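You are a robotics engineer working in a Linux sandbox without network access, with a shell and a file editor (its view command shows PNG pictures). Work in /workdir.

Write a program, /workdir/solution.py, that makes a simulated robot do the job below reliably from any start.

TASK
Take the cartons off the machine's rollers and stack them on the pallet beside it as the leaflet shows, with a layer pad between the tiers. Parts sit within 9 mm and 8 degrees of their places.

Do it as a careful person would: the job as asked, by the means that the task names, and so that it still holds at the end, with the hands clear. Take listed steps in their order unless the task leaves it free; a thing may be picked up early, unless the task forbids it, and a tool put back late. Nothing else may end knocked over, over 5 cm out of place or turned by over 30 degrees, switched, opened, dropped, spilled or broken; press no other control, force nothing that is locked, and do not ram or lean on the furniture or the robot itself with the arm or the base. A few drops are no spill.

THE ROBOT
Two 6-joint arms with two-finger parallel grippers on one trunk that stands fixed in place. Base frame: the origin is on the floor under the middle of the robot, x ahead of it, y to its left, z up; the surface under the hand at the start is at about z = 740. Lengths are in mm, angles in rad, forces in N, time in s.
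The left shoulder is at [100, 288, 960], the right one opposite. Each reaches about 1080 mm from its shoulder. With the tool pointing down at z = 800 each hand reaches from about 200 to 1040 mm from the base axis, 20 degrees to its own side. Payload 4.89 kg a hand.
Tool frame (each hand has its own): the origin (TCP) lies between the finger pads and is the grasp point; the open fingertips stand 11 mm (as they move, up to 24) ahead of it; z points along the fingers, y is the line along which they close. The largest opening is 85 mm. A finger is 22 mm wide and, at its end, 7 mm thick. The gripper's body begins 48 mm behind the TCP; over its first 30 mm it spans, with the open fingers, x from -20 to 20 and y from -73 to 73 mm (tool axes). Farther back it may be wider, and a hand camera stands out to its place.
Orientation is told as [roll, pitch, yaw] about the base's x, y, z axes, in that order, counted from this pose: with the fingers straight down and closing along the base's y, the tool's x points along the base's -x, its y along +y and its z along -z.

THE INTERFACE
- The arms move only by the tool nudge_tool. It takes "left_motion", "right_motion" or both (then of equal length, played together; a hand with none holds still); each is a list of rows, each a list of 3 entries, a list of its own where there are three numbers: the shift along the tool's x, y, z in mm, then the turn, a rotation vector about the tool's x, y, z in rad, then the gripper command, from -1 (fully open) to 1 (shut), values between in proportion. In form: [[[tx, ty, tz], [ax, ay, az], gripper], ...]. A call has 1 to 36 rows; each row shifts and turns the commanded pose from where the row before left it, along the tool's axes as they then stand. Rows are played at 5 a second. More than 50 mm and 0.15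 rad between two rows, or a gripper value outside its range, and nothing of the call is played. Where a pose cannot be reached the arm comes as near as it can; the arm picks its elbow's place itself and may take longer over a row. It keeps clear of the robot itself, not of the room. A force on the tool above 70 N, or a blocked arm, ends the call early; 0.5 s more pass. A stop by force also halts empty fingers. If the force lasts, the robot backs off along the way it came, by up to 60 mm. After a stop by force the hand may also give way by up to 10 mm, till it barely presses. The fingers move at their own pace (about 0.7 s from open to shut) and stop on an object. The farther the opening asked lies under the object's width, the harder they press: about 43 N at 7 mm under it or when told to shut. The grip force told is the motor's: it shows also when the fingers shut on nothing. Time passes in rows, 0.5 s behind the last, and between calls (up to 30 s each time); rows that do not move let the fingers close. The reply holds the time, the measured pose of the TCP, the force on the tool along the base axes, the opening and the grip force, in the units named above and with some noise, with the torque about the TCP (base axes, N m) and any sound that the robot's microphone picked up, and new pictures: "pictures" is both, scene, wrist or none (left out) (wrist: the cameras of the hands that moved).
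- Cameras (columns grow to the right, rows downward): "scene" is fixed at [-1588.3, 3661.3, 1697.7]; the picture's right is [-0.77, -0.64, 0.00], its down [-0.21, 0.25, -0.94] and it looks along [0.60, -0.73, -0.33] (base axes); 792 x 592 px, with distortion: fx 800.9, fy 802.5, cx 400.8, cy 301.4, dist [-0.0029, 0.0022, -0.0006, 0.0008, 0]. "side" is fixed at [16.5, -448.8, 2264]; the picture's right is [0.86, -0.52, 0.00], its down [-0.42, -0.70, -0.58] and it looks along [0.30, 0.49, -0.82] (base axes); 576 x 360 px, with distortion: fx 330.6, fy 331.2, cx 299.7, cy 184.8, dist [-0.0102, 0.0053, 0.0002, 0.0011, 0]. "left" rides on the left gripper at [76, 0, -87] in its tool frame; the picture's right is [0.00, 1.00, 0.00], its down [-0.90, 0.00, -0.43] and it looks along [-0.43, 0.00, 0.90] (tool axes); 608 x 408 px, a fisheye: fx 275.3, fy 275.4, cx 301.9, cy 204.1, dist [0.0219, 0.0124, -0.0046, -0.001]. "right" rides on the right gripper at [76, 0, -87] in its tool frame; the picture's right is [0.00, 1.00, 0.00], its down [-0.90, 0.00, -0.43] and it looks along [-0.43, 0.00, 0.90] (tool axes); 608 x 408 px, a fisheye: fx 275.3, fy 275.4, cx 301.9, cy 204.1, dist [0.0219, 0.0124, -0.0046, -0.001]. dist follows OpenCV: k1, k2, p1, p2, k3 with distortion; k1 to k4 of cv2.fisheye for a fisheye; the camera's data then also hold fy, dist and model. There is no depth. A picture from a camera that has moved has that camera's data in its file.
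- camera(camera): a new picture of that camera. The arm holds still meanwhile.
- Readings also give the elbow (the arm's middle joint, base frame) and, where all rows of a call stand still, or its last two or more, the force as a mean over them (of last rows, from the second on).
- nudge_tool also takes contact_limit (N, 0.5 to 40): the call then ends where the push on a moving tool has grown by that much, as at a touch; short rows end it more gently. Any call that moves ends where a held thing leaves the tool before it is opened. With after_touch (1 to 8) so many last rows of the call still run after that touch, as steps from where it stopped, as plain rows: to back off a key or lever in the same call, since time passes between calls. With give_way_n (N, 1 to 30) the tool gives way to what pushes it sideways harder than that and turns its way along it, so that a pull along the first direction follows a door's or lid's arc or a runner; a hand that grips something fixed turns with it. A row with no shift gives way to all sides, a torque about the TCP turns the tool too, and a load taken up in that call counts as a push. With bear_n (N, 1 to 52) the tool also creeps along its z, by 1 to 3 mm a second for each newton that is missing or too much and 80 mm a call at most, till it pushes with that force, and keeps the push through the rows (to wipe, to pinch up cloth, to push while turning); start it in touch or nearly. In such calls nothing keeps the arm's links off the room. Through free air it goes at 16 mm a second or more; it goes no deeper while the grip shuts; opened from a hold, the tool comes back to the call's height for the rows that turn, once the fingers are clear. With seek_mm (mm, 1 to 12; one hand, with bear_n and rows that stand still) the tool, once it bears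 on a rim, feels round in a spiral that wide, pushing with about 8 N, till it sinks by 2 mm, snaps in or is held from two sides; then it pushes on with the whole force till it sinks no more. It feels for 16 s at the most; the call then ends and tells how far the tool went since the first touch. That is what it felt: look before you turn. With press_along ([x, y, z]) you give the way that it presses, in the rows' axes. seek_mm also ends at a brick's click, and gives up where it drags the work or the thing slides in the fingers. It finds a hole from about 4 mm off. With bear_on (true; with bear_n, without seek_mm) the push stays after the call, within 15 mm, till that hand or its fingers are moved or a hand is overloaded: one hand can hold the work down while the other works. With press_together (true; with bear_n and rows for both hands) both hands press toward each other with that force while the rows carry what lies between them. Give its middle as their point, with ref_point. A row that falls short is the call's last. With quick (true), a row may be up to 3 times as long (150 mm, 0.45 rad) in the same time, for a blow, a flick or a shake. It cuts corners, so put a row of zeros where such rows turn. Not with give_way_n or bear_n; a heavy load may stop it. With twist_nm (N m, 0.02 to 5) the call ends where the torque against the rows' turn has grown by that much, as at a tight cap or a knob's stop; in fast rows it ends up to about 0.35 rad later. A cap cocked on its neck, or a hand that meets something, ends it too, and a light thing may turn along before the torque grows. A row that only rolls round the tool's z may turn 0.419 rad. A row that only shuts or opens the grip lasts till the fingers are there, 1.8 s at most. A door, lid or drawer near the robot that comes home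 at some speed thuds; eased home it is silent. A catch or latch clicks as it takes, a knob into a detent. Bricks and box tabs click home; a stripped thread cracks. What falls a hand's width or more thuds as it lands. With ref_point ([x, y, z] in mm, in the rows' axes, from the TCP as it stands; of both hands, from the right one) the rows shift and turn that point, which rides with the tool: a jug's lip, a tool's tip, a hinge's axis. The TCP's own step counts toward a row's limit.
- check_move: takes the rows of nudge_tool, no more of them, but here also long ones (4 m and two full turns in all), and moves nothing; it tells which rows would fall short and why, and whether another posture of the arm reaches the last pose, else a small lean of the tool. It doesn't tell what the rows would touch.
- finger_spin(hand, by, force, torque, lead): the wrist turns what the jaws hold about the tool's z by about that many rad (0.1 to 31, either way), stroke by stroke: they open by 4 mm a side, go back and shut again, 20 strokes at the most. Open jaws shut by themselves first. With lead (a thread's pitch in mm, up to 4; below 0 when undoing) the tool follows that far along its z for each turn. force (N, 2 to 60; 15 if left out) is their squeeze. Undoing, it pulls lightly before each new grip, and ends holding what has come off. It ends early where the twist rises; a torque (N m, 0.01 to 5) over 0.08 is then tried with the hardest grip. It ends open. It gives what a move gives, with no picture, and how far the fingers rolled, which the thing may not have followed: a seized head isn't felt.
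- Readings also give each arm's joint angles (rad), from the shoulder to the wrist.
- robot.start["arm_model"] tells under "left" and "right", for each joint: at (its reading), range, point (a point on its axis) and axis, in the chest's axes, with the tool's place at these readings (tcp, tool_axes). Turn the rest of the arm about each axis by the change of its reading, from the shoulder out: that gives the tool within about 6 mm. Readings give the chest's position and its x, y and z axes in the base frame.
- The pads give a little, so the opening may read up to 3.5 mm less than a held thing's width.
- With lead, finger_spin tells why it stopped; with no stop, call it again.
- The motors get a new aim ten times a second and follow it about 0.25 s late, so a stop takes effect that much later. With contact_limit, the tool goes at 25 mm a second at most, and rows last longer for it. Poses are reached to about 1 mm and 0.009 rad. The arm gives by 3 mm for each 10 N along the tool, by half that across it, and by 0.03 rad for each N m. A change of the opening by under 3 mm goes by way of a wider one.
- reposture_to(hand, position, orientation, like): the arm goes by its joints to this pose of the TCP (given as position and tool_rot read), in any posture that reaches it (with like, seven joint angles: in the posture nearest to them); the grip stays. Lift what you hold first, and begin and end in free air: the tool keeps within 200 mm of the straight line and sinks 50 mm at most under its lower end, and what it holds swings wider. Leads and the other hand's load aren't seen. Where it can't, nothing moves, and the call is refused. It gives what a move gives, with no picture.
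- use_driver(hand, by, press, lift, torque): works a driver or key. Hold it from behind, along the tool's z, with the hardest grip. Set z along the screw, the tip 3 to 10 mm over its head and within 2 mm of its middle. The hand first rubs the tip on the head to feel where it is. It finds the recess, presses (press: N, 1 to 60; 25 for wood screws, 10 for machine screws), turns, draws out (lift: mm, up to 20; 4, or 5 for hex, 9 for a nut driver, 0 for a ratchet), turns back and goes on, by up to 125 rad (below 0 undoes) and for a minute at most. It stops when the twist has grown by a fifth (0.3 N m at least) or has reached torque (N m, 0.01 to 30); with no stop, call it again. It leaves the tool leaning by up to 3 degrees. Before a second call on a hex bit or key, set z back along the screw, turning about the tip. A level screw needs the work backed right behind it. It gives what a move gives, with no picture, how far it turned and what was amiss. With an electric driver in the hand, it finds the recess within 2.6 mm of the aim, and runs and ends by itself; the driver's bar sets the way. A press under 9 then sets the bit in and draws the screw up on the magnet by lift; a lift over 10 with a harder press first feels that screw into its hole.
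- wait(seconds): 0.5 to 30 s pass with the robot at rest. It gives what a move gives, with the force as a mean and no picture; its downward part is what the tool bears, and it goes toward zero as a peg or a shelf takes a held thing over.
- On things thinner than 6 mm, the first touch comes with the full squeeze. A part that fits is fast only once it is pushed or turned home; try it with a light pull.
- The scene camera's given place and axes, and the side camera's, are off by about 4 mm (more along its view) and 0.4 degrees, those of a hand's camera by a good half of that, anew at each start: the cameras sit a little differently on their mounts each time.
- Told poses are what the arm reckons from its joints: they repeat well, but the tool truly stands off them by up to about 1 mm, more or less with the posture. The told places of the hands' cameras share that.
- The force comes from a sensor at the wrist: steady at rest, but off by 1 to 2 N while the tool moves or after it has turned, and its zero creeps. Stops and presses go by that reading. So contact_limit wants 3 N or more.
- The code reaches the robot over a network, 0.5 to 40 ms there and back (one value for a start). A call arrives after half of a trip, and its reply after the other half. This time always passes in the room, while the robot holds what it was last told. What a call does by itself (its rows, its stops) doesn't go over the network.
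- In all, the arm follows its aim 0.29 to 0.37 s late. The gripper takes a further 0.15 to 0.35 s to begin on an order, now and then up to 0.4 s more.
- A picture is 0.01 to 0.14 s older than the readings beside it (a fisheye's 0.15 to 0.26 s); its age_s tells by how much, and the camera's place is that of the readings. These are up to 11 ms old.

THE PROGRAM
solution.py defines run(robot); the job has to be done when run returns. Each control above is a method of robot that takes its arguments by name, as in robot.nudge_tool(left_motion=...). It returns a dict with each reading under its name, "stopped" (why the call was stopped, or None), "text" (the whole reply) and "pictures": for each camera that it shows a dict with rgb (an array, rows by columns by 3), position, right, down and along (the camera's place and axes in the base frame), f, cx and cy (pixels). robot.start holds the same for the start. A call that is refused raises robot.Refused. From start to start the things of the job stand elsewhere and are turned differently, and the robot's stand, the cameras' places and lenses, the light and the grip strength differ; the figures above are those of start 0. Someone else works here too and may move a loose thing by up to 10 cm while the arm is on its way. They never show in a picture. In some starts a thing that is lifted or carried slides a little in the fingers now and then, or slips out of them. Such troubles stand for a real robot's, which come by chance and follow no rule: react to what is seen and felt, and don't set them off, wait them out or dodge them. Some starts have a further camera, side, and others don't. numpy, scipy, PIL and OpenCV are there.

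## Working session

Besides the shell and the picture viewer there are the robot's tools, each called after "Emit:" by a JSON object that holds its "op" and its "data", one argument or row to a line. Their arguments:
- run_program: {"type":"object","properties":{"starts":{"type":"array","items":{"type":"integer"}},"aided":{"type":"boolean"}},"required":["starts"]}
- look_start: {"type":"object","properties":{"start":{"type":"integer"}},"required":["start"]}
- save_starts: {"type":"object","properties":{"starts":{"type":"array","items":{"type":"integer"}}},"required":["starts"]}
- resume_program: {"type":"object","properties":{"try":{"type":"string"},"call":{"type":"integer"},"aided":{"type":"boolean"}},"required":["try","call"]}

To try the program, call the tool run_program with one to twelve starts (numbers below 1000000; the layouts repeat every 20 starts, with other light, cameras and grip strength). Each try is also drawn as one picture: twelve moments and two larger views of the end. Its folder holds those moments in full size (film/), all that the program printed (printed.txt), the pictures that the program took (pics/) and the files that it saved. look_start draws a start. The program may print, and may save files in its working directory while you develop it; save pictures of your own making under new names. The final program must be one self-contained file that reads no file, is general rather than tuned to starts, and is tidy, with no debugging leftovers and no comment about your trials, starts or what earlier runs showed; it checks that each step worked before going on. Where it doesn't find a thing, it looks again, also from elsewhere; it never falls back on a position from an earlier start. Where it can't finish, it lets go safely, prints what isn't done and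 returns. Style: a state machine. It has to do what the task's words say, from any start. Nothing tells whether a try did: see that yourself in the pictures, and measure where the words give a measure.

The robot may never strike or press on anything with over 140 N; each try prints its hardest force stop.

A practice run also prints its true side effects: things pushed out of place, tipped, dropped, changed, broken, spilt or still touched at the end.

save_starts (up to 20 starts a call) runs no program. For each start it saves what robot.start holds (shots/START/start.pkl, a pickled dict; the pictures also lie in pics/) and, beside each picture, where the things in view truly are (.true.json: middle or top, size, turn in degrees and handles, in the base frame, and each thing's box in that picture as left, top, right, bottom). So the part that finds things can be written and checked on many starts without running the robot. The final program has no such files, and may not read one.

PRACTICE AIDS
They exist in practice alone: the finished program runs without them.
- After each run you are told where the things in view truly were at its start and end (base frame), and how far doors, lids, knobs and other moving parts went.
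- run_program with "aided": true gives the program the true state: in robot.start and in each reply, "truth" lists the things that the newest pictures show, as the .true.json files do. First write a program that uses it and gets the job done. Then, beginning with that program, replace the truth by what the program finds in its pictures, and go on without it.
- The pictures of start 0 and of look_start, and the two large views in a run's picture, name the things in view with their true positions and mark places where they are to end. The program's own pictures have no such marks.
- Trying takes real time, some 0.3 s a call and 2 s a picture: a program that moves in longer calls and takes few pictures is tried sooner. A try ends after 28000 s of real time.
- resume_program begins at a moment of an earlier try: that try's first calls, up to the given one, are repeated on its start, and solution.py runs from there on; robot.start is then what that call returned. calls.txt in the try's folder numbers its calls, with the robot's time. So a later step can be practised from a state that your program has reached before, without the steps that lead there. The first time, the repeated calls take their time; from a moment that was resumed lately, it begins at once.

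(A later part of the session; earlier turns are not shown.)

```bash
cd /workdir && ls -la . src dev runs && wc -l src/*.py && cat src/a_model.py src/b_hand.py
```

```text
.:
total 28172
drwxr-xr-x  8 agent agent    4096 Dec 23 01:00 .
drwxr-xr-x 22 root  root     4096 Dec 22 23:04 ..
drwxr-xr-x  2 agent agent    4096 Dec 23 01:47 dev
-rw-r--r--  1 agent agent 2928691 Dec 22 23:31 leaf18.png
-rw-r--r--  1 agent agent 3323484 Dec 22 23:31 leaf5.png
-rw-r--r--  1 agent agent 5293556 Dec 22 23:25 m_left.png
-rw-r--r--  1 agent agent 5049036 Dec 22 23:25 m_right.png
-rw-r--r--  1 agent agent 5275917 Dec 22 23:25 m_side.png
drwxr-xr-x  2 agent agent    4096 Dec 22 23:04 pics
drwxr-xr-x 24 agent agent    4096 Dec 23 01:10 runs
drwxr-xr-x 22 agent agent    4096 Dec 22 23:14 shots
-rw-r--r--  1 agent agent   73265 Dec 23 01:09 solution.py
drwxr-xr-x  2 agent agent    4096 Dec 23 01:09 src
drwxr-xr-x  3 agent agent    4096 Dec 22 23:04 start0
-rw-r--r--  1 agent agent     620 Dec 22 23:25 summ.py
-rw-r--r--  1 agent agent     806 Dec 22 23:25 summ2.py
-rw-r--r--  1 agent agent 2317305 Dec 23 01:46 v.png
-rw-r--r--  1 agent agent 4525846 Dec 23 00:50 v2.png

dev:
total 60
drwxr-xr-x 2 agent agent 4096 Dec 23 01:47 .
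drwxr-xr-x 8 agent agent 4096 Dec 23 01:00 ..
-rw-r--r-- 1 agent agent 9495 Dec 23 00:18 aided.py
-rw-r--r-- 1 agent agent 1073 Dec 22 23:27 base.py
-rw-r--r-- 1 agent agent 1005 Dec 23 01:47 bench_hold.py
-rw-r--r-- 1 agent agent  253 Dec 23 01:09 build.py
-rw-r--r-- 1 agent agent 1701 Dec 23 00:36 cam.py
-rw-r--r-- 1 agent agent  882 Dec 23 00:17 data.py
-rw-r--r-- 1 agent agent  496 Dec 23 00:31 events.py
-rw-r--r-- 1 agent agent 1764 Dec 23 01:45 lib.py
-rw-r--r-- 1 agent agent 2125 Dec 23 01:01 mounts.pkl
-rw-r--r-- 1 agent agent 4568 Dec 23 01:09 wrap.py

runs:
total 96
drwxr-xr-x 24 agent agent 4096 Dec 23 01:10 .
drwxr-xr-x  8 agent agent 4096 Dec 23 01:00 ..
drwxr-xr-x  3 agent agent 4096 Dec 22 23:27 002_start13
drwxr-xr-x  4 agent agent 4096 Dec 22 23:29 003_start13
drwxr-xr-x  4 agent agent 4096 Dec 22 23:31 004_start18
drwxr-xr-x  4 agent agent 4096 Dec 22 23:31 004_start5
drwxr-xr-x  4 agent agent 4096 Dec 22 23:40 005_start4
drwxr-xr-x  4 agent agent 4096 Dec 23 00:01 006_start13
drwxr-xr-x  4 agent agent 4096 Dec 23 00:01 006_start19
drwxr-xr-x  4 agent agent 4096 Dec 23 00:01 006_start4
drwxr-xr-x  4 agent agent 4096 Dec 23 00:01 006_start9
drwxr-xr-x  4 agent agent 4096 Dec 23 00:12 007_start4
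drwxr-xr-x  4 agent agent 4096 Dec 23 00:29 008_start0
drwxr-xr-x  4 agent agent 4096 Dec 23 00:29 008_start13
drwxr-xr-x  4 agent agent 4096 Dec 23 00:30 008_start14
drwxr-xr-x  4 agent agent 4096 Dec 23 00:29 008_start19
drwxr-xr-x  4 agent agent 4096 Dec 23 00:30 008_start3
drwxr-xr-x  4 agent agent 4096 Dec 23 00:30 008_start9
drwxr-xr-x  4 agent agent 4096 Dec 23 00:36 009_start5
drwxr-xr-x  4 agent agent 4096 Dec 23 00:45 010_start19
drwxr-xr-x  4 agent agent 4096 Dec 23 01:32 011_start100
drwxr-xr-x  4 agent agent 4096 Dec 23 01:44 011_start104
drwxr-xr-x  4 agent agent 4096 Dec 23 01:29 011_start105
drwxr-xr-x  4 agent agent 4096 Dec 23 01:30 011_start109

src:
total 92
drwxr-xr-x 2 agent agent  4096 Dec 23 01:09 .
drwxr-xr-x 8 agent agent  4096 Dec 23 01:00 ..
-rw-r--r-- 1 agent agent  8547 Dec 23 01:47 a_model.py
-rw-r--r-- 1 agent agent  3726 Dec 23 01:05 b_hand.py
-rw-r--r-- 1 agent agent 14803 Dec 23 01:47 c_vision.py
-rw-r--r-- 1 agent agent 11764 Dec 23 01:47 d_world.py
-rw-r--r-- 1 agent agent  4999 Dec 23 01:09 e_arm.py
-rw-r--r-- 1 agent agent  8575 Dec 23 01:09 f_plan.py
-rw-r--r-- 1 agent agent 18819 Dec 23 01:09 g_job.py
  215 src/a_model.py
   81 src/b_hand.py
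  292 src/c_vision.py
  225 src/d_world.py
  109 src/e_arm.py
  163 src/f_plan.py
  407 src/g_job.py
 1492 total
"""Stack the cartons from the rollers on the pallet: three pinwheel tiers with a layer pad between.

Lengths are in mm, angles in rad. A pose is a 4 x 4 matrix; most helpers also take stacks of them.
The hand cameras find and follow every part by fitting a model of its edges to the pictures.
"""
import collections
import enum
import itertools

import cv2
import numpy as np
from scipy.spatial.transform import Rotation

RNG = np.random.default_rng(0)

# ---------------------------------------------------------------- geometry


def pose(position=(0, 0, 0), turn=(0, 0, 0)):
    """Pose from a position and a rotation vector."""
    position, turn = np.broadcast_arrays(np.asarray(position, float), np.asarray(turn, float))
    result = np.zeros(position.shape[:-1] + (4, 4))
    rotation = Rotation.from_rotvec(turn.reshape(-1, 3).copy()).as_matrix()
    result[..., :3, :3] = rotation.reshape(turn.shape + (3,))
    result[..., :3, 3] = position
    result[..., 3, 3] = 1
    return result


def level(x, y, z, yaw=0.0):
    """Pose that is turned about the vertical only."""
    x, y, z, yaw = np.broadcast_arrays(x, y, z, yaw)
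    return pose(np.stack([x, y, z], -1), np.stack([0 * yaw, 0 * yaw, yaw], -1))


def shifted(frame, shift):
    return pose(shift) @ frame


def turned(frame, turn):
    """The frame turned about its own origin by a rotation vector in base axes."""
    result = pose(turn=turn) @ frame
    result[..., :3, 3] = frame[..., :3, 3]
    return result


def inverse(frame):
    return np.linalg.inv(frame)


def apply(frame, points):
    return points @ np.swapaxes(frame[..., :3, :3], -1, -2) + frame[..., None, :3, 3]


def place(frame):
    return frame[..., :3, 3]


def distance(a, b):
    return np.linalg.norm(place(a) - place(b), axis=-1)


def turn_between(a, b):
    """Rotation vector, in a's axes, that leads from a to b."""
    return Rotation.from_matrix(a[:3, :3].T @ b[:3, :3]).as_rotvec()


def yaw_of(frame):
    return np.arctan2(-frame[..., 0, 1], frame[..., 1, 1])


def tilt_of(frame):
    return np.arccos(np.clip(frame[..., 2, 2], -1, 1))


def wrap(angle, period=2 * np.pi):
    return (angle + period / 2) % period - period / 2


def between(a, b, step, angle):
    """Evenly spaced poses that lead from a to b; b is the last of them."""
    turn = turn_between(a, b)
    count = max(1, int(np.ceil(max(distance(a, b) / step, np.linalg.norm(turn) / angle))))
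    share = np.arange(1, count + 1)[:, None] / count
    result = a @ pose(turn=share * turn)
    result[:, :3, 3] = place(a) + share * (place(b) - place(a))
    return result


def grid(*axes):
    return np.stack(np.meshgrid(*axes, indexing='ij'), -1).reshape(-1, len(axes)).astype(float)


class Box:
    """A solid block, given by two opposite corners in a frame."""

    def __init__(self, low, high, frame=np.eye(4)):
        low, high = np.asarray(low, float), np.asarray(high, float)
        self.half = np.abs(high - low) / 2
        self.frame = frame @ pose((low + high) / 2)
        self.key = self.frame.tobytes() + self.half.tobytes()

    def moved(self, frame):
        return Box(-self.half, self.half, frame @ self.frame)

    def gap(self, points):
        """Distance of each point from the block, below zero inside it."""
        excess = np.abs((points - place(self.frame)) @ self.frame[:3, :3]) - self.half
        return np.linalg.norm(np.maximum(excess, 0), axis=-1) + np.minimum(excess.max(-1), 0)

    def hit(self, origins, directions):
        """Length of each ray up to the block, infinite where it misses."""
        origins = ((origins - place(self.frame)) @ self.frame[:3, :3]).astype(np.float32)
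        directions = directions @ self.frame[:3, :3].astype(np.float32) + np.float32(1e-9)
        enter, leave = -np.inf, np.inf
        for k, half in enumerate(self.half.tolist()):
            a = (-half - origins[..., k]) / directions[..., k]
            b = (half - origins[..., k]) / directions[..., k]
            enter, leave = np.maximum(enter, np.minimum(a, b)), np.minimum(leave, np.maximum(a, b))
        return np.where((enter <= leave) & (enter > 0), enter, np.inf)

    def skin(self, spacing):
        """Points all over the block's surface."""
        points = grid(*(np.linspace(-1, 1, 1 + int(np.ceil(2 * h / spacing))) for h in self.half))
        return apply(self.frame, points[np.abs(points).max(1) == 1] * self.half)


# ---------------------------------------------------------------- the parts and the station


class Shape:
    """A kind of part: its solid blocks, and the lines and plain spots that a camera sees on it.

    The origin is the middle of the main block, x runs along it and z is up.
    """

    def __init__(self, name, size, symmetry):
        self.name, self.half, self.symmetry = name, np.array(size) / 2, symmetry
        self.blocks = [Box(-self.half, self.half)]
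        self.lines, self.spots = [], []
        self.tint = np.eye(3, dtype=np.float32)     # the colour differences that its edges are told by

    def add_line(self, start, end, normals, weight=1.0, dark=False, piece=28):
        """An edge between two colours or a thin dark line, on the faces with these normals."""
        start, end = np.array(start, float), np.array(end, float)
        count = int(np.ceil(np.linalg.norm(end - start) / piece))
        for k in range(count):
            share = (k + np.linspace(0.14, 0.86, 4))[:, None] / count
            self.lines.append((start + share * (end - start), (normals * 2)[:2], weight, dark))

    def add_spots(self, points, normal, printed=False):
        self.spots += [(point, normal, printed) for point in points]

    def finish(self):
        self.line_points, self.line_normals, self.weight, self.dark = map(np.array, zip(*self.lines))
        self.spot_points, self.spot_normals, self.printed = map(np.array, zip(*self.spots))
        self.hull = np.concatenate([block.skin(19) for block in self.blocks])
        return self

    def samples(self):
        """The points along the lines, and the normals of the two faces at each."""
        return self.line_points.reshape(-1, 3), np.repeat(self.line_normals, 4, 0).swapaxes(0, 1)


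UP = np.array([0.0, 0.0, 1.0])
TAPE, KNOB_RADIUS, KNOB_HEIGHT = 8.5, 10.0, 19.0


def carton_shape(name, height, tape_weight):
    shape = Shape(name, (110, 50, height), np.pi)
    half, unit = shape.half, np.eye(3)
    for i, j, k in ((0, 1, 2), (1, 2, 0), (2, 0, 1)):
        for a, b in grid((-1, 1), (-1, 1)):
            middle = half * (a * unit[j] + b * unit[k])
            shape.add_line(middle - half * unit[i], middle + half * unit[i], [a * unit[j], b * unit[k]])
    x, y, z = half
    shape.add_line((-x, 0, z), (x, 0, z), [UP], 2.0, dark=True)
    shape.add_spots(grid((-44, -15, 15, 44), (-17, 17), (z,)), UP)
    shape.add_spots(grid((-44, -15, 15, 44), (-17, 17), (-z,)), -UP)
    for side in (-1, 1):
        shape.add_line((-x, side * TAPE, z), (x, side * TAPE, z), [UP], tape_weight)
        shape.add_spots(grid((side * x,), (-14, 14), (-11, 4)), side * unit[0])
        shape.add_spots(grid(side * np.array((24, 44)), (side * y,), (-10, 10)), side * unit[1])
        shape.add_spots(grid(side * np.array((-8, -30)), (side * y,), (-6, 6)), side * unit[1], True)
    return shape.finish()


def pad_shape():
    shape = Shape('pad', (170, 170, 3), np.pi / 2)
    z = shape.half[2]
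    shape.tint = np.array([(-0.5, 0.03), (0, 0.03), (0.5, 0.03)], np.float32)
    shape.blocks.append(Box((-KNOB_RADIUS, -KNOB_RADIUS, z), (KNOB_RADIUS, KNOB_RADIUS, z + KNOB_HEIGHT)))
    for k in range(4):
        start, end = apply(level(0, 0, z, k * np.pi / 2), np.array([(85, -75, 0), (85, 75, 0)]))
        shape.add_line(start, end, [UP], piece=30)
    shape.add_spots([p for p in grid((-70, 0, 70), (-70, 0, 70), (z,)) if p[:2].any()], UP)
    shape.add_spots(grid((-35, 35), (-35, 35), (z,)), UP)
    return shape.finish()


def pallet_shape():
    shape = Shape('pallet', (200, 200, 38), np.pi)
    z, boards = shape.half[2], 41.25 * np.arange(-2, 3)
    for x in boards:
        for side in (-1, 1):
            shape.add_line((x + side * 17.5, -100, z), (x + side * 17.5, 100, z), [UP], piece=40)
            shape.add_line((x - 17.5, side * 100, z), (x + 17.5, side * 100, z), [UP], 2.0, piece=40)
    shape.add_spots(grid(boards, (-92, -40, 40, 92), (z,)), UP)
    return shape.finish()


BROWN, WHITE = carton_shape('brown carton', 48, 0.4), carton_shape('white carton', 40, 0.8)
PAD, PALLET = pad_shape(), pallet_shape()
TABLE_Z, PALLET_Z, ROLLERS_Z = 740.0, 778.0, 792.0

# ---------------------------------------------------------------- the robot's build

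FINGERS_DOWN = pose(turn=(0, np.pi, 0))
OPEN = 85.0


def tip_length(opening):
    """How far the fingertips stand ahead of the TCP."""
    return np.sqrt(57.5 ** 2 - (37 - (OPEN - opening) / 2) ** 2) - 33


def gripper_blocks(opening):
    """The fingers, their links and the palm, in the tool frame."""
    y, tip = opening / 2, tip_length(opening)
    blocks = [Box((-30, -40, -95), (30, 40, -63))]
    for s in (-1, 1):
        blocks += [Box((-11, s * y, tip - 6), (11, s * (y + 7), tip)),
                   Box((-11, s * y, tip - 38), (11, s * (y + 12), tip - 6)),
                   Box((-13, s * (y + 3), tip - 55), (13, s * (y + 30), tip - 42))]
        for width, (y0, z0), (y1, z1) in ((19, (13, -77), (y + 7, tip - 44)),
                                          (13, (63, -84), (y + 25, tip - 50))):
            frame = pose((0, s * y0, z0), (-s * np.arctan2(y1 - y0, z1 - z0), 0, 0))
            blocks.append(Box((-width, -7, -5), (width, 7, np.hypot(y1 - y0, z1 - z0) + 5), frame))
    return blocks


def hand_points(opening):
    """Points all over the hand, with its camera and the wrist, in the tool frame."""
    behind = [Box((-20, -opening / 2 - 31, -78), (20, opening / 2 + 31, -48)),
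              Box((-56, -20, -123), (-35, 20, -85)), Box((40, -20, -122), (104, 20, -80))]
    angle, z = grid(np.linspace(0, 2 * np.pi, 12, endpoint=False), np.arange(-240, -80, 22)).T
    return np.concatenate([block.skin(8 if block.half[0] < 12 else 16)
                           for block in gripper_blocks(opening) + behind]
                          + [np.stack([42 * np.cos(angle), 42 * np.sin(angle), z], -1)])


def stance(tool):
    """A tool pose as x, y, z, two leans and the yaw. Paths that are straight in these never wind up the wrist."""
    upright = tool @ FINGERS_DOWN
    quaternion = Rotation.from_matrix(upright[:3, :3]).as_quat()
    yaw = wrap(2 * np.arctan2(quaternion[2], quaternion[3]))
    return np.r_[place(tool), turn_between(level(0, 0, 0, yaw), upright)[:2], yaw]


def tool_pose(stances):
    x, y, z, roll, pitch, yaw = np.moveaxis(np.asarray(stances, float), -1, 0)
    return level(x, y, z, yaw) @ pose(turn=np.stack([roll, pitch, 0 * yaw], -1)) @ FINGERS_DOWN


def lean_of(tools):
    return np.pi - tilt_of(tools)


def posture(side, tools):
    """Whether the arm (side 1: left, -1: right) reaches these tool poses, and where its wrist joints then are."""
    base = np.array([60.0, 420.0 * side, 960.0])
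    wrist = place(tools) - 242 * tools[..., :3, 2] - base
    radius = np.maximum(np.hypot(wrist[..., 0], wrist[..., 1]), 135)
    heading = np.arctan2(wrist[..., 1], wrist[..., 0]) + side * np.arcsin(134 / radius)
    normal = np.stack([-np.sin(heading), np.cos(heading), 0 * heading], -1)
    link = np.cross(tools[..., :3, 2], normal)
    link /= np.maximum(np.linalg.norm(link, axis=-1, keepdims=True), 1e-6)
    forearm = wrist - 100 * link + 134 * side * normal
    span = np.linalg.norm(forearm, axis=-1)
    unwound = ((link * tools[..., :3, 0]).sum(-1) < np.cos(0.3)) & (np.abs(yaw_of(tools)) < 2.7)
    off_trunk = np.linalg.norm((wrist + base)[..., :2], axis=-1) > 260
    joints = np.stack([wrist, wrist - 100 * link, forearm], -2) + base
    return (span > 150) & (span < 803) & unwound & off_trunk, joints


def approach_of(tools):
    """The steepest way down along which the open fingers slide past what lies between them."""
    closing = tools[..., :3, 1]
    way = closing * closing[..., 2:] - UP
    return way / np.linalg.norm(way, axis=-1, keepdims=True)


def backed_off(tool, length):
    return shifted(tool, -np.multiply.outer(length, approach_of(tool)))
```

```bash
cd /workdir && cat src/c_vision.py
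```

```text
# ---------------------------------------------------------------- seeing

FAR = 5000.0


class View:
    """One picture of a hand camera, with the place that it was taken from."""

    def __init__(self, picture, tool, opening, mount):
        self.told = pose(picture['position'])
        self.told[:3, :3] = np.transpose([picture['right'], picture['down'], picture['along']])
        self.frame, self.tool = self.told @ mount, tool
        self.focal = np.array([picture['f'], picture['fy']], np.float32)
        self.centre = np.array([picture['cx'], picture['cy']], np.float32)
        self.lens = [float(k) for k in picture['dist'][:4]]
        self.rgb = np.asarray(picture['rgb'], np.float32)
        self.cache = {}

        # The way that every second pixel looks, and how far it sees before it meets the gripper.
        rows, columns = self.rgb.shape[:2]
        flat = (np.stack(np.meshgrid(np.arange(0, columns, 2), np.arange(0, rows, 2)), -1) + 0.5
                - self.centre) / self.focal
        radius = np.maximum(np.linalg.norm(flat, axis=-1), 1e-6)
        angle = radius / self.stretch(radius / self.stretch(radius))
        rays = np.dstack([flat * (np.sin(angle) / radius)[..., None], np.cos(angle)])
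        self.rays = (rays @ self.frame[:3, :3].T).astype(np.float32)
        gripper = self.depth([block.moved(tool) for block in gripper_blocks(opening)])
        gripper = np.where(radius < 1.12, np.minimum(gripper, FAR), 0).astype(np.float32)
        self.sight = cv2.erode(gripper, np.ones((5, 5)), borderValue=0)
        self.clear = self.sight == FAR
        self.cache.clear()

    def stretch(self, angle):
        square, k = angle * angle, self.lens
        return 1 + square * (k[0] + square * (k[1] + square * (k[2] + square * k[3])))

    def pixels(self, points):
        """Pixels of points that are given in the camera's frame."""
        radius = np.maximum(np.hypot(points[..., 0], points[..., 1]), 1e-6)
        angle = np.minimum(np.arctan2(radius, points[..., 2]), 1.4)
        return points[..., :2] * (angle * self.stretch(angle) / radius)[..., None] * self.focal + self.centre

    def cached(self, key, make):
        if key not in self.cache:
            self.cache[key] = make()
        return self.cache[key]

    def depth(self, blocks):
        """Distance to the nearest of these blocks for every second pixel."""
        result = np.full(self.rays.shape[:2], np.inf, np.float32)
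        for block in blocks:
            np.minimum(result, self.cached(block.key, lambda: block.hit(place(self.frame), self.rays)), result)
        return result

    def blurred(self, sigma):
        """The logarithm of the colours, so that contrasts don't depend on the exposure."""
        return self.cached(sigma, lambda: cv2.GaussianBlur(np.log(self.rgb + 30), (0, 0), sigma))

    def texture(self):
        """Near 0 on plain surfaces, near 1 on print, rollers and edges."""
        def make():
            detail = np.abs(self.blurred(0.8) - self.blurred(2.2)).max(-1)
            return np.clip((cv2.GaussianBlur(detail, (0, 0), 1.5) - 0.008) / 0.03, 0, 1)
        return self.cached('texture', make)

    def likeness(self, shape):
        """From -1 to 1: how well each pixel's colour suits this kind of part."""
        def blue():
            red, green, blue = np.moveaxis(self.blurred(2.2), -1, 0)
            return np.clip((blue - (red + green) / 2 - 0.2) / 0.12, -1, 1)

        def bright():
            grey = self.blurred(0.8).mean(-1)
            grey = cv2.morphologyEx(grey, cv2.MORPH_CLOSE, np.ones((3, 3)))
            grey = cv2.morphologyEx(grey, cv2.MORPH_OPEN, np.ones((7, 7)))
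            light = np.percentile(grey[::2, ::2][self.clear], 96)
            return np.clip((cv2.GaussianBlur(grey, (0, 0), 2) - light + 0.5) / 0.25, -1, 1)
        return self.cached('blue', blue) if shape is PAD else self.cached('bright', bright)


def sample(image, pixels, method=cv2.INTER_LINEAR):
    """The image's values at any array of pixels."""
    flat = np.asarray(pixels, np.float32).reshape(-1, 2)
    padded = np.zeros((len(flat) // 1024 + 1, 1024, 2), np.float32)
    padded.reshape(-1, 2)[:len(flat)] = flat
    values = cv2.remap(image, padded, None, method)
    return values.reshape((-1,) + image.shape[2:])[:len(flat)].reshape(pixels.shape[:-1] + image.shape[2:])


class Evidence:
    """What one view says about poses of a shape, where the given blocks are known to stand."""

    def __init__(self, view, shape, blocks=(), bright_blocks=()):
        self.view, self.shape = view, shape
        depth = np.minimum(view.depth(blocks), FAR)
        self.sight = np.minimum(cv2.erode(depth, np.ones((3, 3))) + 8, view.sight + 2)
        self.explained = (view.depth(bright_blocks) <= depth).astype(np.uint8)

    def ignore(self, shape, frame):
        """Leave out the pixels on the lines of a known thing, so that they aren't taken for another's."""
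        pixels, seen, _ = self.project(self.local(frame[None]), *shape.samples())
        for line, visible in zip(pixels.reshape(-1, 4, 2), seen.reshape(-1, 4)):
            if visible.any():
                margin = 0.2 * (line[-1] - line[0])
                ends = np.rint(4 * (np.array([line[0] - margin, line[-1] + margin]) - 0.5)).astype(int)
                cv2.line(self.sight, ends[0].tolist(), ends[1].tolist(), 0, 2, shift=3)

    def project(self, local, points, normals):
        """Pixels of points of the shape, and whether they face the camera with nothing before them."""
        seen = apply(local.astype(np.float32), points.astype(np.float32))
        length = np.sqrt(np.einsum('...k,...k', seen, seen))
        pixels = self.view.pixels(seen)
        eye = -np.einsum('nij,ni->nj', local[:, :3, :3], place(local))
        facing = np.max([eye @ n.T - (points * n).sum(-1) for n in normals], 0) > 0.12 * length
        return pixels, facing & (length < sample(self.sight, pixels / 2 - 0.25, cv2.INTER_NEAREST)), length

    def lines(self, local, blur):
        """How clearly each line shows (0 to 1), and its weight (0 where it is hidden)."""
        shape = self.shape
        pixels, seen, length = self.project(local, *shape.samples())
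        seen = seen.reshape(len(local), -1, 4)
        used = seen.sum(-1) > 1
        pixels, seen = pixels.reshape(seen.shape + (2,))[used], seen[used].astype(np.float32)
        along = pixels[:, -1] - pixels[:, 0]
        span = np.hypot(along[:, 0], along[:, 1]) + 1e-6
        across = np.stack([-along[:, 1], along[:, 0]], -1) / span[:, None]
        wanted = blur * self.view.focal[0] / length.mean()
        step = min((1.1, 1.6, 2.4, 3.6, 5.4), key=lambda s: abs(np.log(s / wanted)))
        dark = np.broadcast_to(shape.dark, used.shape)[used]
        offsets = np.where(dark[:, None], (-2, 0, 2, 4), (-3, -1, 1, 3)).astype(np.float32) * step
        spots = pixels.swapaxes(0, 1)[:, None] + offsets.T[..., None] * across
        colours = sample(self.view.blurred(round(0.6 * step, 1)), spots)
        profile = (colours * (seen / seen.sum(1, keepdims=True)).T[:, None, :, None]).sum(0)
        rise = np.diff(profile, axis=0) @ shape.tint
        size = np.sqrt(np.einsum('...k,...k', rise, rise))
        edge = size[1] / (size.sum(0) + 0.04)
        down, up = -rise[0].sum(-1), rise[1].sum(-1)
        ridge = np.maximum(np.minimum(down, up), 0) / (np.maximum(np.abs(down), np.abs(up)) + 0.12 / step)
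        clarity, weight = np.zeros((2,) + used.shape)
        clarity[used] = np.where(dark, ridge, edge)
        weight[used] = np.minimum(span / 12, 1) * seen.mean(1)
        return clarity, weight * shape.weight

    def spots(self, local):
        """Sums over the visible spots: how well their colour suits, and how well their texture does."""
        shape = self.shape
        pixels, seen, _ = self.project(local, shape.spot_points, [shape.spot_normals])
        likeness = self.view.likeness(shape)
        colour = sample(likeness, pixels)
        known = sample(self.explained, pixels / 2, cv2.INTER_NEAREST) > 0
        colour = np.where(known, np.minimum(colour, 0), colour)
        lit = (self.view.frame[2, :3] @ local[:, :3, :3]) @ shape.spot_normals.T > 0.4
        colour = np.where(lit, colour, 0.3 * colour + 0.1)
        texture = sample(self.view.texture(), pixels)
        texture = np.where(shape.printed, texture - 0.6, 0.15 - texture)
        return (seen * colour).sum(1), (seen * texture).sum(1)

    def warmth(self, frame):
        """Red less blue at the plain spots that are in sight."""
        shape = self.shape
        pixels, seen, _ = self.project(self.local(frame[None]), shape.spot_points, [shape.spot_normals])
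        red, _, blue = sample(self.view.blurred(1.0), pixels[0][seen[0] & ~shape.printed]).T
        return red - blue

    def local(self, poses):
        return inverse(self.view.frame) @ poses

    def score(self, poses, blur):
        local = self.local(poses)
        clarity, weight = self.lines(local, blur)
        colour, texture = self.spots(local)
        return ((clarity - 0.25) * weight).sum(1) + 0.1 * colour + 0.25 * texture


def optimise(score, starts, spread, blurs, tries=80):
    """Climb from each row of parameters in starts to a peak of score(parameters, blur).

    It is the cross-entropy method: one round for each blur, each drawn round the best of the last.
    """
    means = np.array(starts, float)
    count, size = means.shape
    covariance = np.tile(np.eye(size), (count, 1, 1))
    ranks = np.log(tries // 6 + 1) - np.log(np.arange(1, tries // 6 + 1))
    ranks /= ranks.sum()
    for blur in blurs:
        steps = RNG.standard_normal((count, tries, size)) @ np.linalg.cholesky(covariance).swapaxes(1, 2)
        steps[:, 0] = 0
        scores = score((means[:, None] + steps * spread).reshape(-1, size), blur).reshape(count, tries)
        best = np.take_along_axis(steps, np.argsort(-scores, 1)[:, :len(ranks), None], 1)
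        means += ranks @ best * spread
        covariance = 0.25 * covariance + 0.6 * np.einsum('k,nki,nkj->nij', ranks, best, best)
    return means, score(means, blurs[-1])


def distinct(poses, scores, count, symmetry, apart):
    """Indices of the best poses, no two of them nearly the same."""
    chosen, left = [], np.argsort(-scores)
    while len(left) and len(chosen) < count:
        chosen.append(left[0])
        left = left[mismatch(poses[left], poses[left[0]], symmetry, 60) > apart]
    return np.array(chosen, int)


def mismatch(poses, other, symmetry, lever):
    """The distance between poses of a part, with their turn counted at that lever."""
    twins = other @ level(0, 0, 0, np.arange(0, 2 * np.pi - 0.1, symmetry))
    trace = np.einsum('...ij,tij->...t', poses[..., :3, :3], twins[:, :3, :3]).max(-1)
    return np.hypot(distance(poses, other), lever * np.arccos(np.clip((trace - 1) / 2, -1, 1)))


class Fit:
    """Fits a shape to some views. The penalty, a function of poses, speaks for what is possible."""

    ROUGH, FINE = (3.5, 3.5, 2.5, 2.0), (2.0, 1.5, 1.2, 1.0, 0.8, 0.8, 0.6, 0.6)

    def __init__(self, shape, evidence, penalty=None):
        self.shape, self.evidence, self.penalty = shape, evidence, penalty or (lambda poses: 0.0)

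    def score(self, poses, blur):
        return np.concatenate([sum(e.score(some, blur) for e in self.evidence) - self.penalty(some)
                               for some in np.array_split(poses, len(poses) // 1500 + 1)])

    def colour(self, poses):
        return np.concatenate([sum(sum(e.spots(e.local(some))) for e in self.evidence)
                               for some in np.array_split(poses, len(poses) // 4000 + 1)])

    def clarity(self, frame):
        """How clearly the lines show on average at this pose, and how much of them is in sight."""
        lines = [e.lines(e.local(frame[None]), 1.0) for e in self.evidence]
        weight = sum(w.sum() for _, w in lines)
        return sum((c * w).sum() for c, w in lines) / max(weight, 1e-6), weight

    def warmth(self, frame):
        return np.median(np.concatenate([e.warmth(frame) for e in self.evidence]))

    def climb(self, poses, spread, axes, blurs, tries):
        def varied(steps):
            base = np.repeat(poses, len(steps) // len(poses), 0)
            return turned(shifted(base, steps[:, :3] @ axes.T), steps[:, 3:] @ axes.T)
        steps, scores = optimise(lambda steps, blur: self.score(varied(steps), blur),
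                                 np.zeros((len(poses), 6)), spread, blurs, tries)
        return varied(steps), scores

    def best(self, guesses, free, rough=8, fine=2, apart=9.0, axes=np.eye(3)):
        """The best poses near the guesses, best first, and their scores.

        free tells which of the three shifts and three turns, in these axes, may vary.
        """
        symmetry = self.shape.symmetry
        spread = np.array(free) * (3, 3, 3, 0.06, 0.06, 0.05)
        tries = 16 * np.count_nonzero(free)
        if len(guesses) > 150 * rough:
            guesses = guesses[np.argsort(-self.colour(guesses))[:150 * rough]]
        poses = guesses[distinct(guesses, self.score(guesses, 3.5), rough, symmetry, apart)]
        poses, scores = self.climb(poses, spread, axes, self.ROUGH, tries)
        poses = poses[distinct(poses, scores, fine, symmetry, 0.6 * apart)]
        poses, scores = self.climb(poses, 0.4 * spread, axes, self.FINE, tries)
        order = np.argsort(-scores)
        return poses[order], scores[order]


FLAT, ANY = (1, 1, 0, 0, 0, 1), (1, 1, 1, 1, 1, 1)


def find_pallet(views):
    """The pallet's pose on the table before the robot, or None."""
    fit = Fit(PALLET, [Evidence(view, PALLET) for view in views])
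    x, y, yaw = grid(np.arange(400, 900, 7), np.arange(-350, 300, 7), np.arange(-0.3, 0.31, 0.05)).T
    best = fit.best(level(x, y, PALLET_Z - PALLET.half[2], yaw), FLAT, 20, 4)[0][0]
    clarity, weight = fit.clarity(best)
    return best if clarity > 0.3 and weight > 30 else None


def calibrate(views, pallet):
    """How a hand camera sits off its told place, and the pallet's pose, from views of the pallet."""
    evidence = [Evidence(view, PALLET) for view in views]
    spread = np.array([2.5, 2.5, 3.5, 0.004, 0.004, 0.004, 3, 3, 0.006])

    def unpack(v):
        return pose(v[:, :3], v[:, 3:6]), pallet @ level(v[:, 6], v[:, 7], 0, v[:, 8])

    def score(values, blur):
        mounts, pallets = unpack(values)
        lines = [e.lines(inverse(e.view.told @ mounts) @ pallets, blur) for e in evidence]
        seen = sum((c * w).sum(1) / np.maximum(w.sum(1), 1) for c, w in lines)
        return 100 * seen - 0.1 * ((values[:, :6] / spread[:6]) ** 2).sum(1)

    blurs = np.repeat((3.0, 2.0, 1.2, 0.8), (3, 3, 4, 10))
    values, _ = optimise(score, np.zeros((1, 9)), spread, blurs, 300)
    return [frames[0] for frames in unpack(values)]
```

```bash
cd /workdir && cat src/d_world.py src/e_arm.py
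```

```text
# ---------------------------------------------------------------- what is known of the room

# The leaflet's first tier: x, y from the pallet's middle and yaw, in the order of laying.
PINWHEEL = np.array([(57, -27, np.pi / 2), (-27, -57, 0), (-57, 27, np.pi / 2), (27, 57, 0)])
MIRRORED = PINWHEEL * (-1, 1, 1)
CENTRED = np.zeros((1, 3))
LAYERS = ((BROWN, PINWHEEL), (PAD, CENTRED), (BROWN, MIRRORED), (PAD, CENTRED), (WHITE, PINWHEEL))
WELL_PLACED = 4.5       # a part further from its place than this, at its ends, is laid again
SEEN = 0.40             # the least clarity of a part's lines at which it counts as seen


class Part:
    def __init__(self, shape, frame):
        self.shape, self.frame = shape, frame
        self.lost = False
        self.layings = 0

    def blocks(self):
        return [block.moved(self.frame) for block in self.shape.blocks]

    def error(self, slot):
        return mismatch(self.frame, slot, self.shape.symmetry, 55)

    def flat(self):
        return tilt_of(self.frame) < 0.06


class Relief:
    """The heights of some blocks seen from above, widened (or narrowed) by a margin."""

    CORNER, CELL, SIZE = np.array([150.0, -850.0]), 2.0, (520, 850)

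    def __init__(self, blocks, margin=0):
        self.heights = np.zeros(self.SIZE, np.float32)
        for block in blocks:
            corners = block.skin(1e4)
            (x0, y0), (x1, y1) = self.cells(corners.min(0)), self.cells(corners.max(0)) + 1
            points = grid(np.arange(x0, x1), np.arange(y0, y1), (0,)) * self.CELL + (*self.CORNER, 2000)
            top = 2000 - block.hit(points, -UP[None]).reshape(x1 - x0, y1 - y0)
            self.heights[x0:x1, y0:y1] = np.maximum(self.heights[x0:x1, y0:y1], top)
        disc = cv2.getStructuringElement(cv2.MORPH_ELLIPSE, (1 + 2 * int(abs(margin) / self.CELL),) * 2)
        self.heights = (cv2.dilate if margin > 0 else cv2.erode)(self.heights, disc)

    def cells(self, points):
        return np.clip(np.rint((points[..., :2] - self.CORNER) / self.CELL).astype(int), 0, np.array(self.SIZE) - 1)

    def rise(self, frames, points):
        """How far each frame must rise for its points to rest on the relief."""
        points = apply(frames, points)
        cells = self.cells(points)
        return (self.heights[cells[..., 0], cells[..., 1]] - points[..., 2]).max(-1)

    def rest(self, frames, points):
        rise = np.concatenate([self.rise(some, points) for some in np.array_split(frames, len(frames) // 5000 + 1)])
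        return shifted(frames, rise[:, None] * UP)


def clearance(points, blocks):
    """The least distance between the blocks and the points (of each row of points)."""
    low, high = points.reshape(-1, 3).min(0), points.reshape(-1, 3).max(0)
    result = np.full(points.shape[:-2], 60.0)
    for block in blocks:
        extent = np.abs(block.frame[:3, :3]) @ block.half + 60
        if np.all(place(block.frame) + extent > low) and np.all(place(block.frame) - extent < high):
            result = np.minimum(result, block.gap(points).min(-1))
    return result


class World:
    """The station, which is placed by its pallet, and the parts that were found in it."""

    def __init__(self, pallet):
        self.origin = level(pallet[0, 3], pallet[1, 3], 0, yaw_of(pallet))
        self.pallet, self.parts = Part(PALLET, pallet), []
        self.white_below = None

        def block(x0, x1, y0, y1, top):
            return Box((x0, y0, 600), (x1, y1, top), self.origin)
        table, pallet = block(-238, 600, -575, 720, TABLE_Z), block(-100, 100, -100, 100, PALLET_Z)
        guides = [block(x * 66, x * 106, y * 66, y * 106, 768) for x, y in grid((-1, 1), (-1, 1))]
        rollers = block(-208, 195, 164, 516, ROLLERS_Z)
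        machine = block(185, 520, 148, 532, 930)
        easel = [block(205, 260, -575, 40, 850), block(260, 520, -575, 40, 1010)]
        self.fixed = [table, pallet, rollers, machine] + guides + easel
        self.fixed_bright = [pallet, machine] + guides + easel

        self.layers, z = [], PALLET_Z
        for shape, pattern in LAYERS:
            x, y, yaw = pattern.T
            self.layers.append((shape, self.origin @ level(x, y, z + shape.half[2], yaw)))
            z += 2 * shape.half[2]

    def at(self, x, y, z):
        """A point given from the pallet's middle, in the base frame."""
        return apply(self.origin, np.array([[x, y, z]], float))[0]

    def local(self, frame):
        return place(inverse(self.origin) @ frame)

    def others(self, but=None):
        return [part for part in self.parts if part is not but and not part.lost]

    def blocks(self, but=None):
        return self.fixed + [block for part in self.others(but) for block in part.blocks()]

    def progress(self):
        """The lowest unfinished layer's shape and free slots, and the parts that are in their places."""
        settled = []
        for shape, slots in self.layers:
            free = []
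            for slot in slots:
                found = [part for part in self.others() if part.shape is shape
                         and part.error(slot) < min(WELL_PLACED + max(part.layings - 2, 0), 7.5)]
                settled += found
                if not found:
                    free.append(slot)
            if free:
                return shape, free, settled
        return None, [], settled

    def over_pallet(self, part):
        points = apply(inverse(self.origin) @ part.frame, part.shape.hull)
        return np.abs(points[:, :2]).max(1).min() < 108 and points[:, 2].max() > PALLET_Z

    def covered(self, part):
        """Whether the part is built into the stack, with others on top of it."""
        above = [other for other in self.others(part)
                 if self.over_pallet(other) and other.flat() and other.frame[2, 3] > part.frame[2, 3] + 15]
        return self.over_pallet(part) and (len(above) > 1 or any(other.shape is PAD for other in above))

    def fit(self, shape, views, but=None, expected=None, resting=True):
        """A fit of the shape that heeds what else stands there, and leans to the expected pose."""
        blocks = self.blocks(but)
        bright = self.fixed_bright + [block for part in self.others(but) if (part.shape is PAD) == (shape is PAD)
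                                      for block in part.blocks()]
        points = shape.blocks[0].skin(28)

        def penalty(poses):
            gap = clearance(apply(poses, points), blocks)
            result = 0.4 * len(views) * np.maximum((np.abs(gap) if resting else -gap) - 2.5, 0)
            if expected is not None:
                result += 0.4 * np.log1p((mismatch(poses, expected, shape.symmetry, 55) / 5) ** 2)
            return result
        return Fit(shape, [Evidence(view, shape, blocks, bright) for view in views], penalty)

    def in_sight(self, part, views):
        return self.fit(part.shape, views, part).clarity(part.frame)[1] > 0.25 * part.shape.weight.sum()

    def follow(self, part, views):
        """The pose at which the part is seen close to where it was, or None."""
        fit = self.fit(part.shape, views, part, part.frame)
        x, y, yaw = RNG.normal(0, (9, 4, 0.05), (300, 3)).T * (np.arange(300) > 0)
        guesses = turned(shifted(part.frame, np.outer(x, part.frame[:3, 0]) * (1, 1, 0)
                                 + np.outer(y, np.cross(UP, part.frame[:3, 0]))), np.outer(yaw, UP))
        frame = fit.best(guesses, FLAT if part.flat() or len(views) == 1 else ANY, 3, 1)[0][0]
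        return frame if fit.clarity(frame)[0] > SEEN else None

    def follow_in_hand(self, part, view, hold):
        """The pose of a held part that may have slid or swung between the fingers, or None."""
        spread = np.repeat([(2, 0, 2, 0, 0.04, 0), (7, 0, 6, 0, 0.2, 0), (22, 0, 14, 0, 0.7, 0)], (100, 400, 2000), 0)
        free = (1, 0.2, 1, 0.1, 1, 0.1)
        if part.shape is PAD:
            spread, free = spread * (0.3, 0, 0.4, 0, 0.7, 0) + (0, 0, 0, 0, 0, 0.1), (1, 0.2, 1, 0.1, 0.7, 0.7)
        steps = RNG.normal(0, spread)
        pinch = view.tool @ pose((0, 0, 10))
        guesses = pinch @ pose(steps[:, :3], steps[:, 3:]) @ inverse(pinch) @ view.tool @ hold
        fit = self.fit(part.shape, [view], part, view.tool @ hold, resting=False)
        frame = fit.best(guesses, free, 8, 3, axes=view.tool[:3, :3])[0][0]
        return frame if fit.clarity(frame)[0] > SEEN else None

    def scatter(self, shape, centre, extent, count, tumbled):
        """Poses in which the shape may have come to rest within that extent of the centre."""
        x, y = (centre[:2] + RNG.uniform(-1, 1, (count, 2)) * extent).T
        poses = level(x, y, 0, RNG.uniform(-np.pi, np.pi, count))
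        if tumbled:
            roll, pitch = RNG.uniform(-np.pi, np.pi, count), RNG.uniform(0, np.pi / 2, count)
            if shape is PAD:
                roll = RNG.uniform(-0.8, 0.8, count) * RNG.integers(0, 2, count)
            else:
                square = RNG.choice((0, np.pi / 2, -np.pi / 2, np.pi), count, p=(0.55, 0.17, 0.17, 0.11))
                roll = np.where(RNG.random(count) < 0.6, square, roll)
                pitch = np.where(RNG.random(count) < 0.65, pitch, RNG.choice((0, np.pi / 2), count, p=(0.75, 0.25)))
            poses = poses @ pose(turn=np.outer(pitch, (0, 1, 0))) @ pose(turn=np.outer(roll, (1, 0, 0)))
        poses = Relief(self.blocks(), -2).rest(poses, shape.blocks[0].skin(19))
        return poses[(poses[:, 2, 3] > TABLE_Z - 5) & (poses[:, 2, 3] < 990)]

    def search(self, shape, views, centre, extent):
        """The best pose of a part of this shape that isn't known yet, flat or tumbled, with its score."""
        fit = self.fit(shape, views)
        for evidence in fit.evidence:
            for known in [self.pallet] + self.others():
                evidence.ignore(known.shape, known.frame)
        count = int(1.2 * np.prod(extent))
        flat = fit.best(self.scatter(shape, centre, extent, count, False), FLAT, 10, 3)
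        tumbled = fit.best(self.scatter(shape, centre, extent, 3 * count, True), ANY, 30, 5)
        frame, score = flat[0][0], flat[1][0]
        if tumbled[1][0] > score + 0.5 * len(views):
            frame, score = tumbled[0][0], tumbled[1][0]
        clarity, weight = fit.clarity(frame)
        return (score, frame) if clarity > SEEN and weight > 0.6 * shape.weight.sum() else None

    def survey(self, shapes, views, centre, extent, count):
        """Take in up to so many more parts that lie flat round the centre and look like one of the shapes."""
        found = []
        for shape in shapes:
            guesses = self.scatter(shape, centre, extent, int(1.5 * np.prod(extent)), False)
            poses, scores = self.fit(shape, views).best(guesses, FLAT, 2 * count + 8, count + 4, 25)
            found += [(score, Part(shape, frame)) for frame, score in zip(poses, scores)]
        for _, part in sorted(found, key=lambda entry: -entry[0]):
            if count and clearance(apply(part.frame, 0.8 * part.shape.hull), self.blocks()) > -1:
                part.frame = self.follow(part, views)
                if part.frame is not None:
                    self.parts.append(part)
                    count -= 1

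    def sort_cartons(self, views):
        """Tell the white cartons from the brown ones, which are in the majority and look warmer."""
        cartons = [part for part in self.parts if part.shape is not PAD]
        warmth = [self.fit(part.shape, views, part).warmth(part.frame) for part in cartons]
        self.white_below = np.percentile(warmth, 70) - 0.07
        for part, value in zip(cartons, warmth):
            shape = WHITE if value < self.white_below else BROWN
            part.shape, part.frame = shape, shifted(part.frame, (shape.half - part.shape.half) * UP)


# ---------------------------------------------------------------- moving


class Dropped(Exception):
    """The held part has left the fingers."""


class Blocked(Exception):
    """The arm met something, or could not get where it was sent."""


class Arm:
    def __init__(self, robot, name):
        self.robot, self.name = robot, name
        self.side = 1 if name == 'left' else -1
        self.mount = np.eye(4)
        self.command = -1.0
        self.holding = False
        self.read(robot.start)

    def read(self, reply):
        turn = Rotation.from_euler('xyz', reply[self.name + '_tool_rot']).as_rotvec()
        self.tool = pose(reply[self.name + '_position'], turn) @ FINGERS_DOWN
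        self.opening = float(np.clip(reply[self.name + '_opening'], 0, OPEN))

    def rows(self, poses):
        rows = []
        for a, b in zip([self.tool] + poses, poses):
            rows.append([place(inverse(a) @ b).tolist(), turn_between(a, b).tolist(), self.command])
        return rows

    def reaches(self, waypoints):
        """Ask the robot whether it could go through these poses."""
        poses, stances = [], [stance(tool) for tool in [self.tool, *waypoints]]
        for a, b in zip(stances, stances[1:]):
            poses += list(tool_pose(np.linspace(a, b, 2 + int(np.linalg.norm((b - a)[3:]) / 0.8))[1:]))
        return 'fall short' not in self.robot.check_move(**{self.name + '_motion': self.rows(poses)})['text']

    def move(self, waypoints, step=45.0, touch=None):
        """Go through the poses. With touch (N) it ends at a contact, and tells whether there was one."""
        poses, heading = [], np.zeros(3)
        for a, b in zip([self.tool, *waypoints], waypoints):
            way = place(b) - place(a)
            if touch is None and way @ heading < 0.5 * np.linalg.norm(way) * np.linalg.norm(heading):
                poses.append(a)
            poses += list(between(a, b, step, 0.14))
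            heading = way
        options = {} if touch is None else {'contact_limit': touch}
        for first in range(0, len(poses), 35):
            some = poses[first:first + 35]
            some = list(between(self.tool, some[0], 49, 0.149)) + some[1:]
            reply = self.robot.nudge_tool(**{self.name + '_motion': self.rows(some[:36])}, **options)
            self.read(reply)
            stopped = reply['stopped'] or ''
            if self.holding and ('left the tool' in stopped or self.opening < 8):
                raise Dropped
            if touch is not None and 'as was asked' in stopped:
                return True
            if stopped:
                raise Blocked(stopped)
        if distance(self.tool, poses[-1]) > 6 or np.linalg.norm(turn_between(self.tool, poses[-1])) > 0.06:
            raise Blocked('the hand did not get to its aim')
        return False

    def aim_fingers(self, opening):
        """The fingers go to this opening along with the next move."""
        self.command = float(np.clip(1 - opening / (OPEN / 2), -1, 1))

    def set_fingers(self, opening):
        self.aim_fingers(opening)
        self.read(self.robot.nudge_tool(**{self.name + '_motion': self.rows([self.tool])}))

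    def look(self):
        """A picture from the hand's camera, once the arm has come to rest."""
        self.read(self.robot.wait(seconds=0.5))
        if self.holding and self.opening < 8:
            raise Dropped
        picture = self.robot.camera(camera=self.name)['pictures'][self.name]
        return View(picture, self.tool, self.opening, self.mount)


def route(start, goals, points, relief, margin):
    """Tool poses that lead from start through the goals (stances), as low as keeps the points over the relief.

    The way rises no sooner and sinks no later than it must, and ends above the last goal.
    """
    nodes = [stance(start)]
    for goal in goals:
        way = goal - nodes[-1]
        count = int(np.ceil(max(np.linalg.norm(way[:2]) / 32, np.linalg.norm(way[3:]) / 0.13, 1)))
        nodes += list(np.linspace(nodes[-1], goal, count + 1)[1:])
    nodes = np.array(nodes)
    swept = np.linspace(nodes[:-1], nodes[1:], 5)
    least = (swept[..., 2] + relief.rise(tool_pose(swept), points)).max(0) + margin
    least = np.maximum(np.r_[nodes[0, 2], least], np.r_[least, nodes[-1, 2]])
    nodes[:, 2] = np.minimum(np.maximum.accumulate(least), np.maximum.accumulate(least[::-1])[::-1])
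    return list(tool_pose(nodes))


def viewpoint(arm, target, range_, yaw, lean=0.0):
    """A tool pose within reach from which the hand's camera has the target in the clear part of its picture."""
    tool = tool_pose([0, 0, 0, 0, -lean, yaw])
    offset = tool[:3, :3] @ (np.array([76, 0, -87]) + range_ * np.array([-0.16, 0, 0.99]))
    tool = shifted(tool, target - offset)
    home = np.array([520, 330 * arm.side, tool[2, 3]])
    tools = shifted(tool, np.outer(np.linspace(0, 1, 21), home - place(tool)))
    return tools[np.argmax(posture(arm.side, tools)[0] & posture(arm.side, shifted(tools, 40 * UP))[0])]
```

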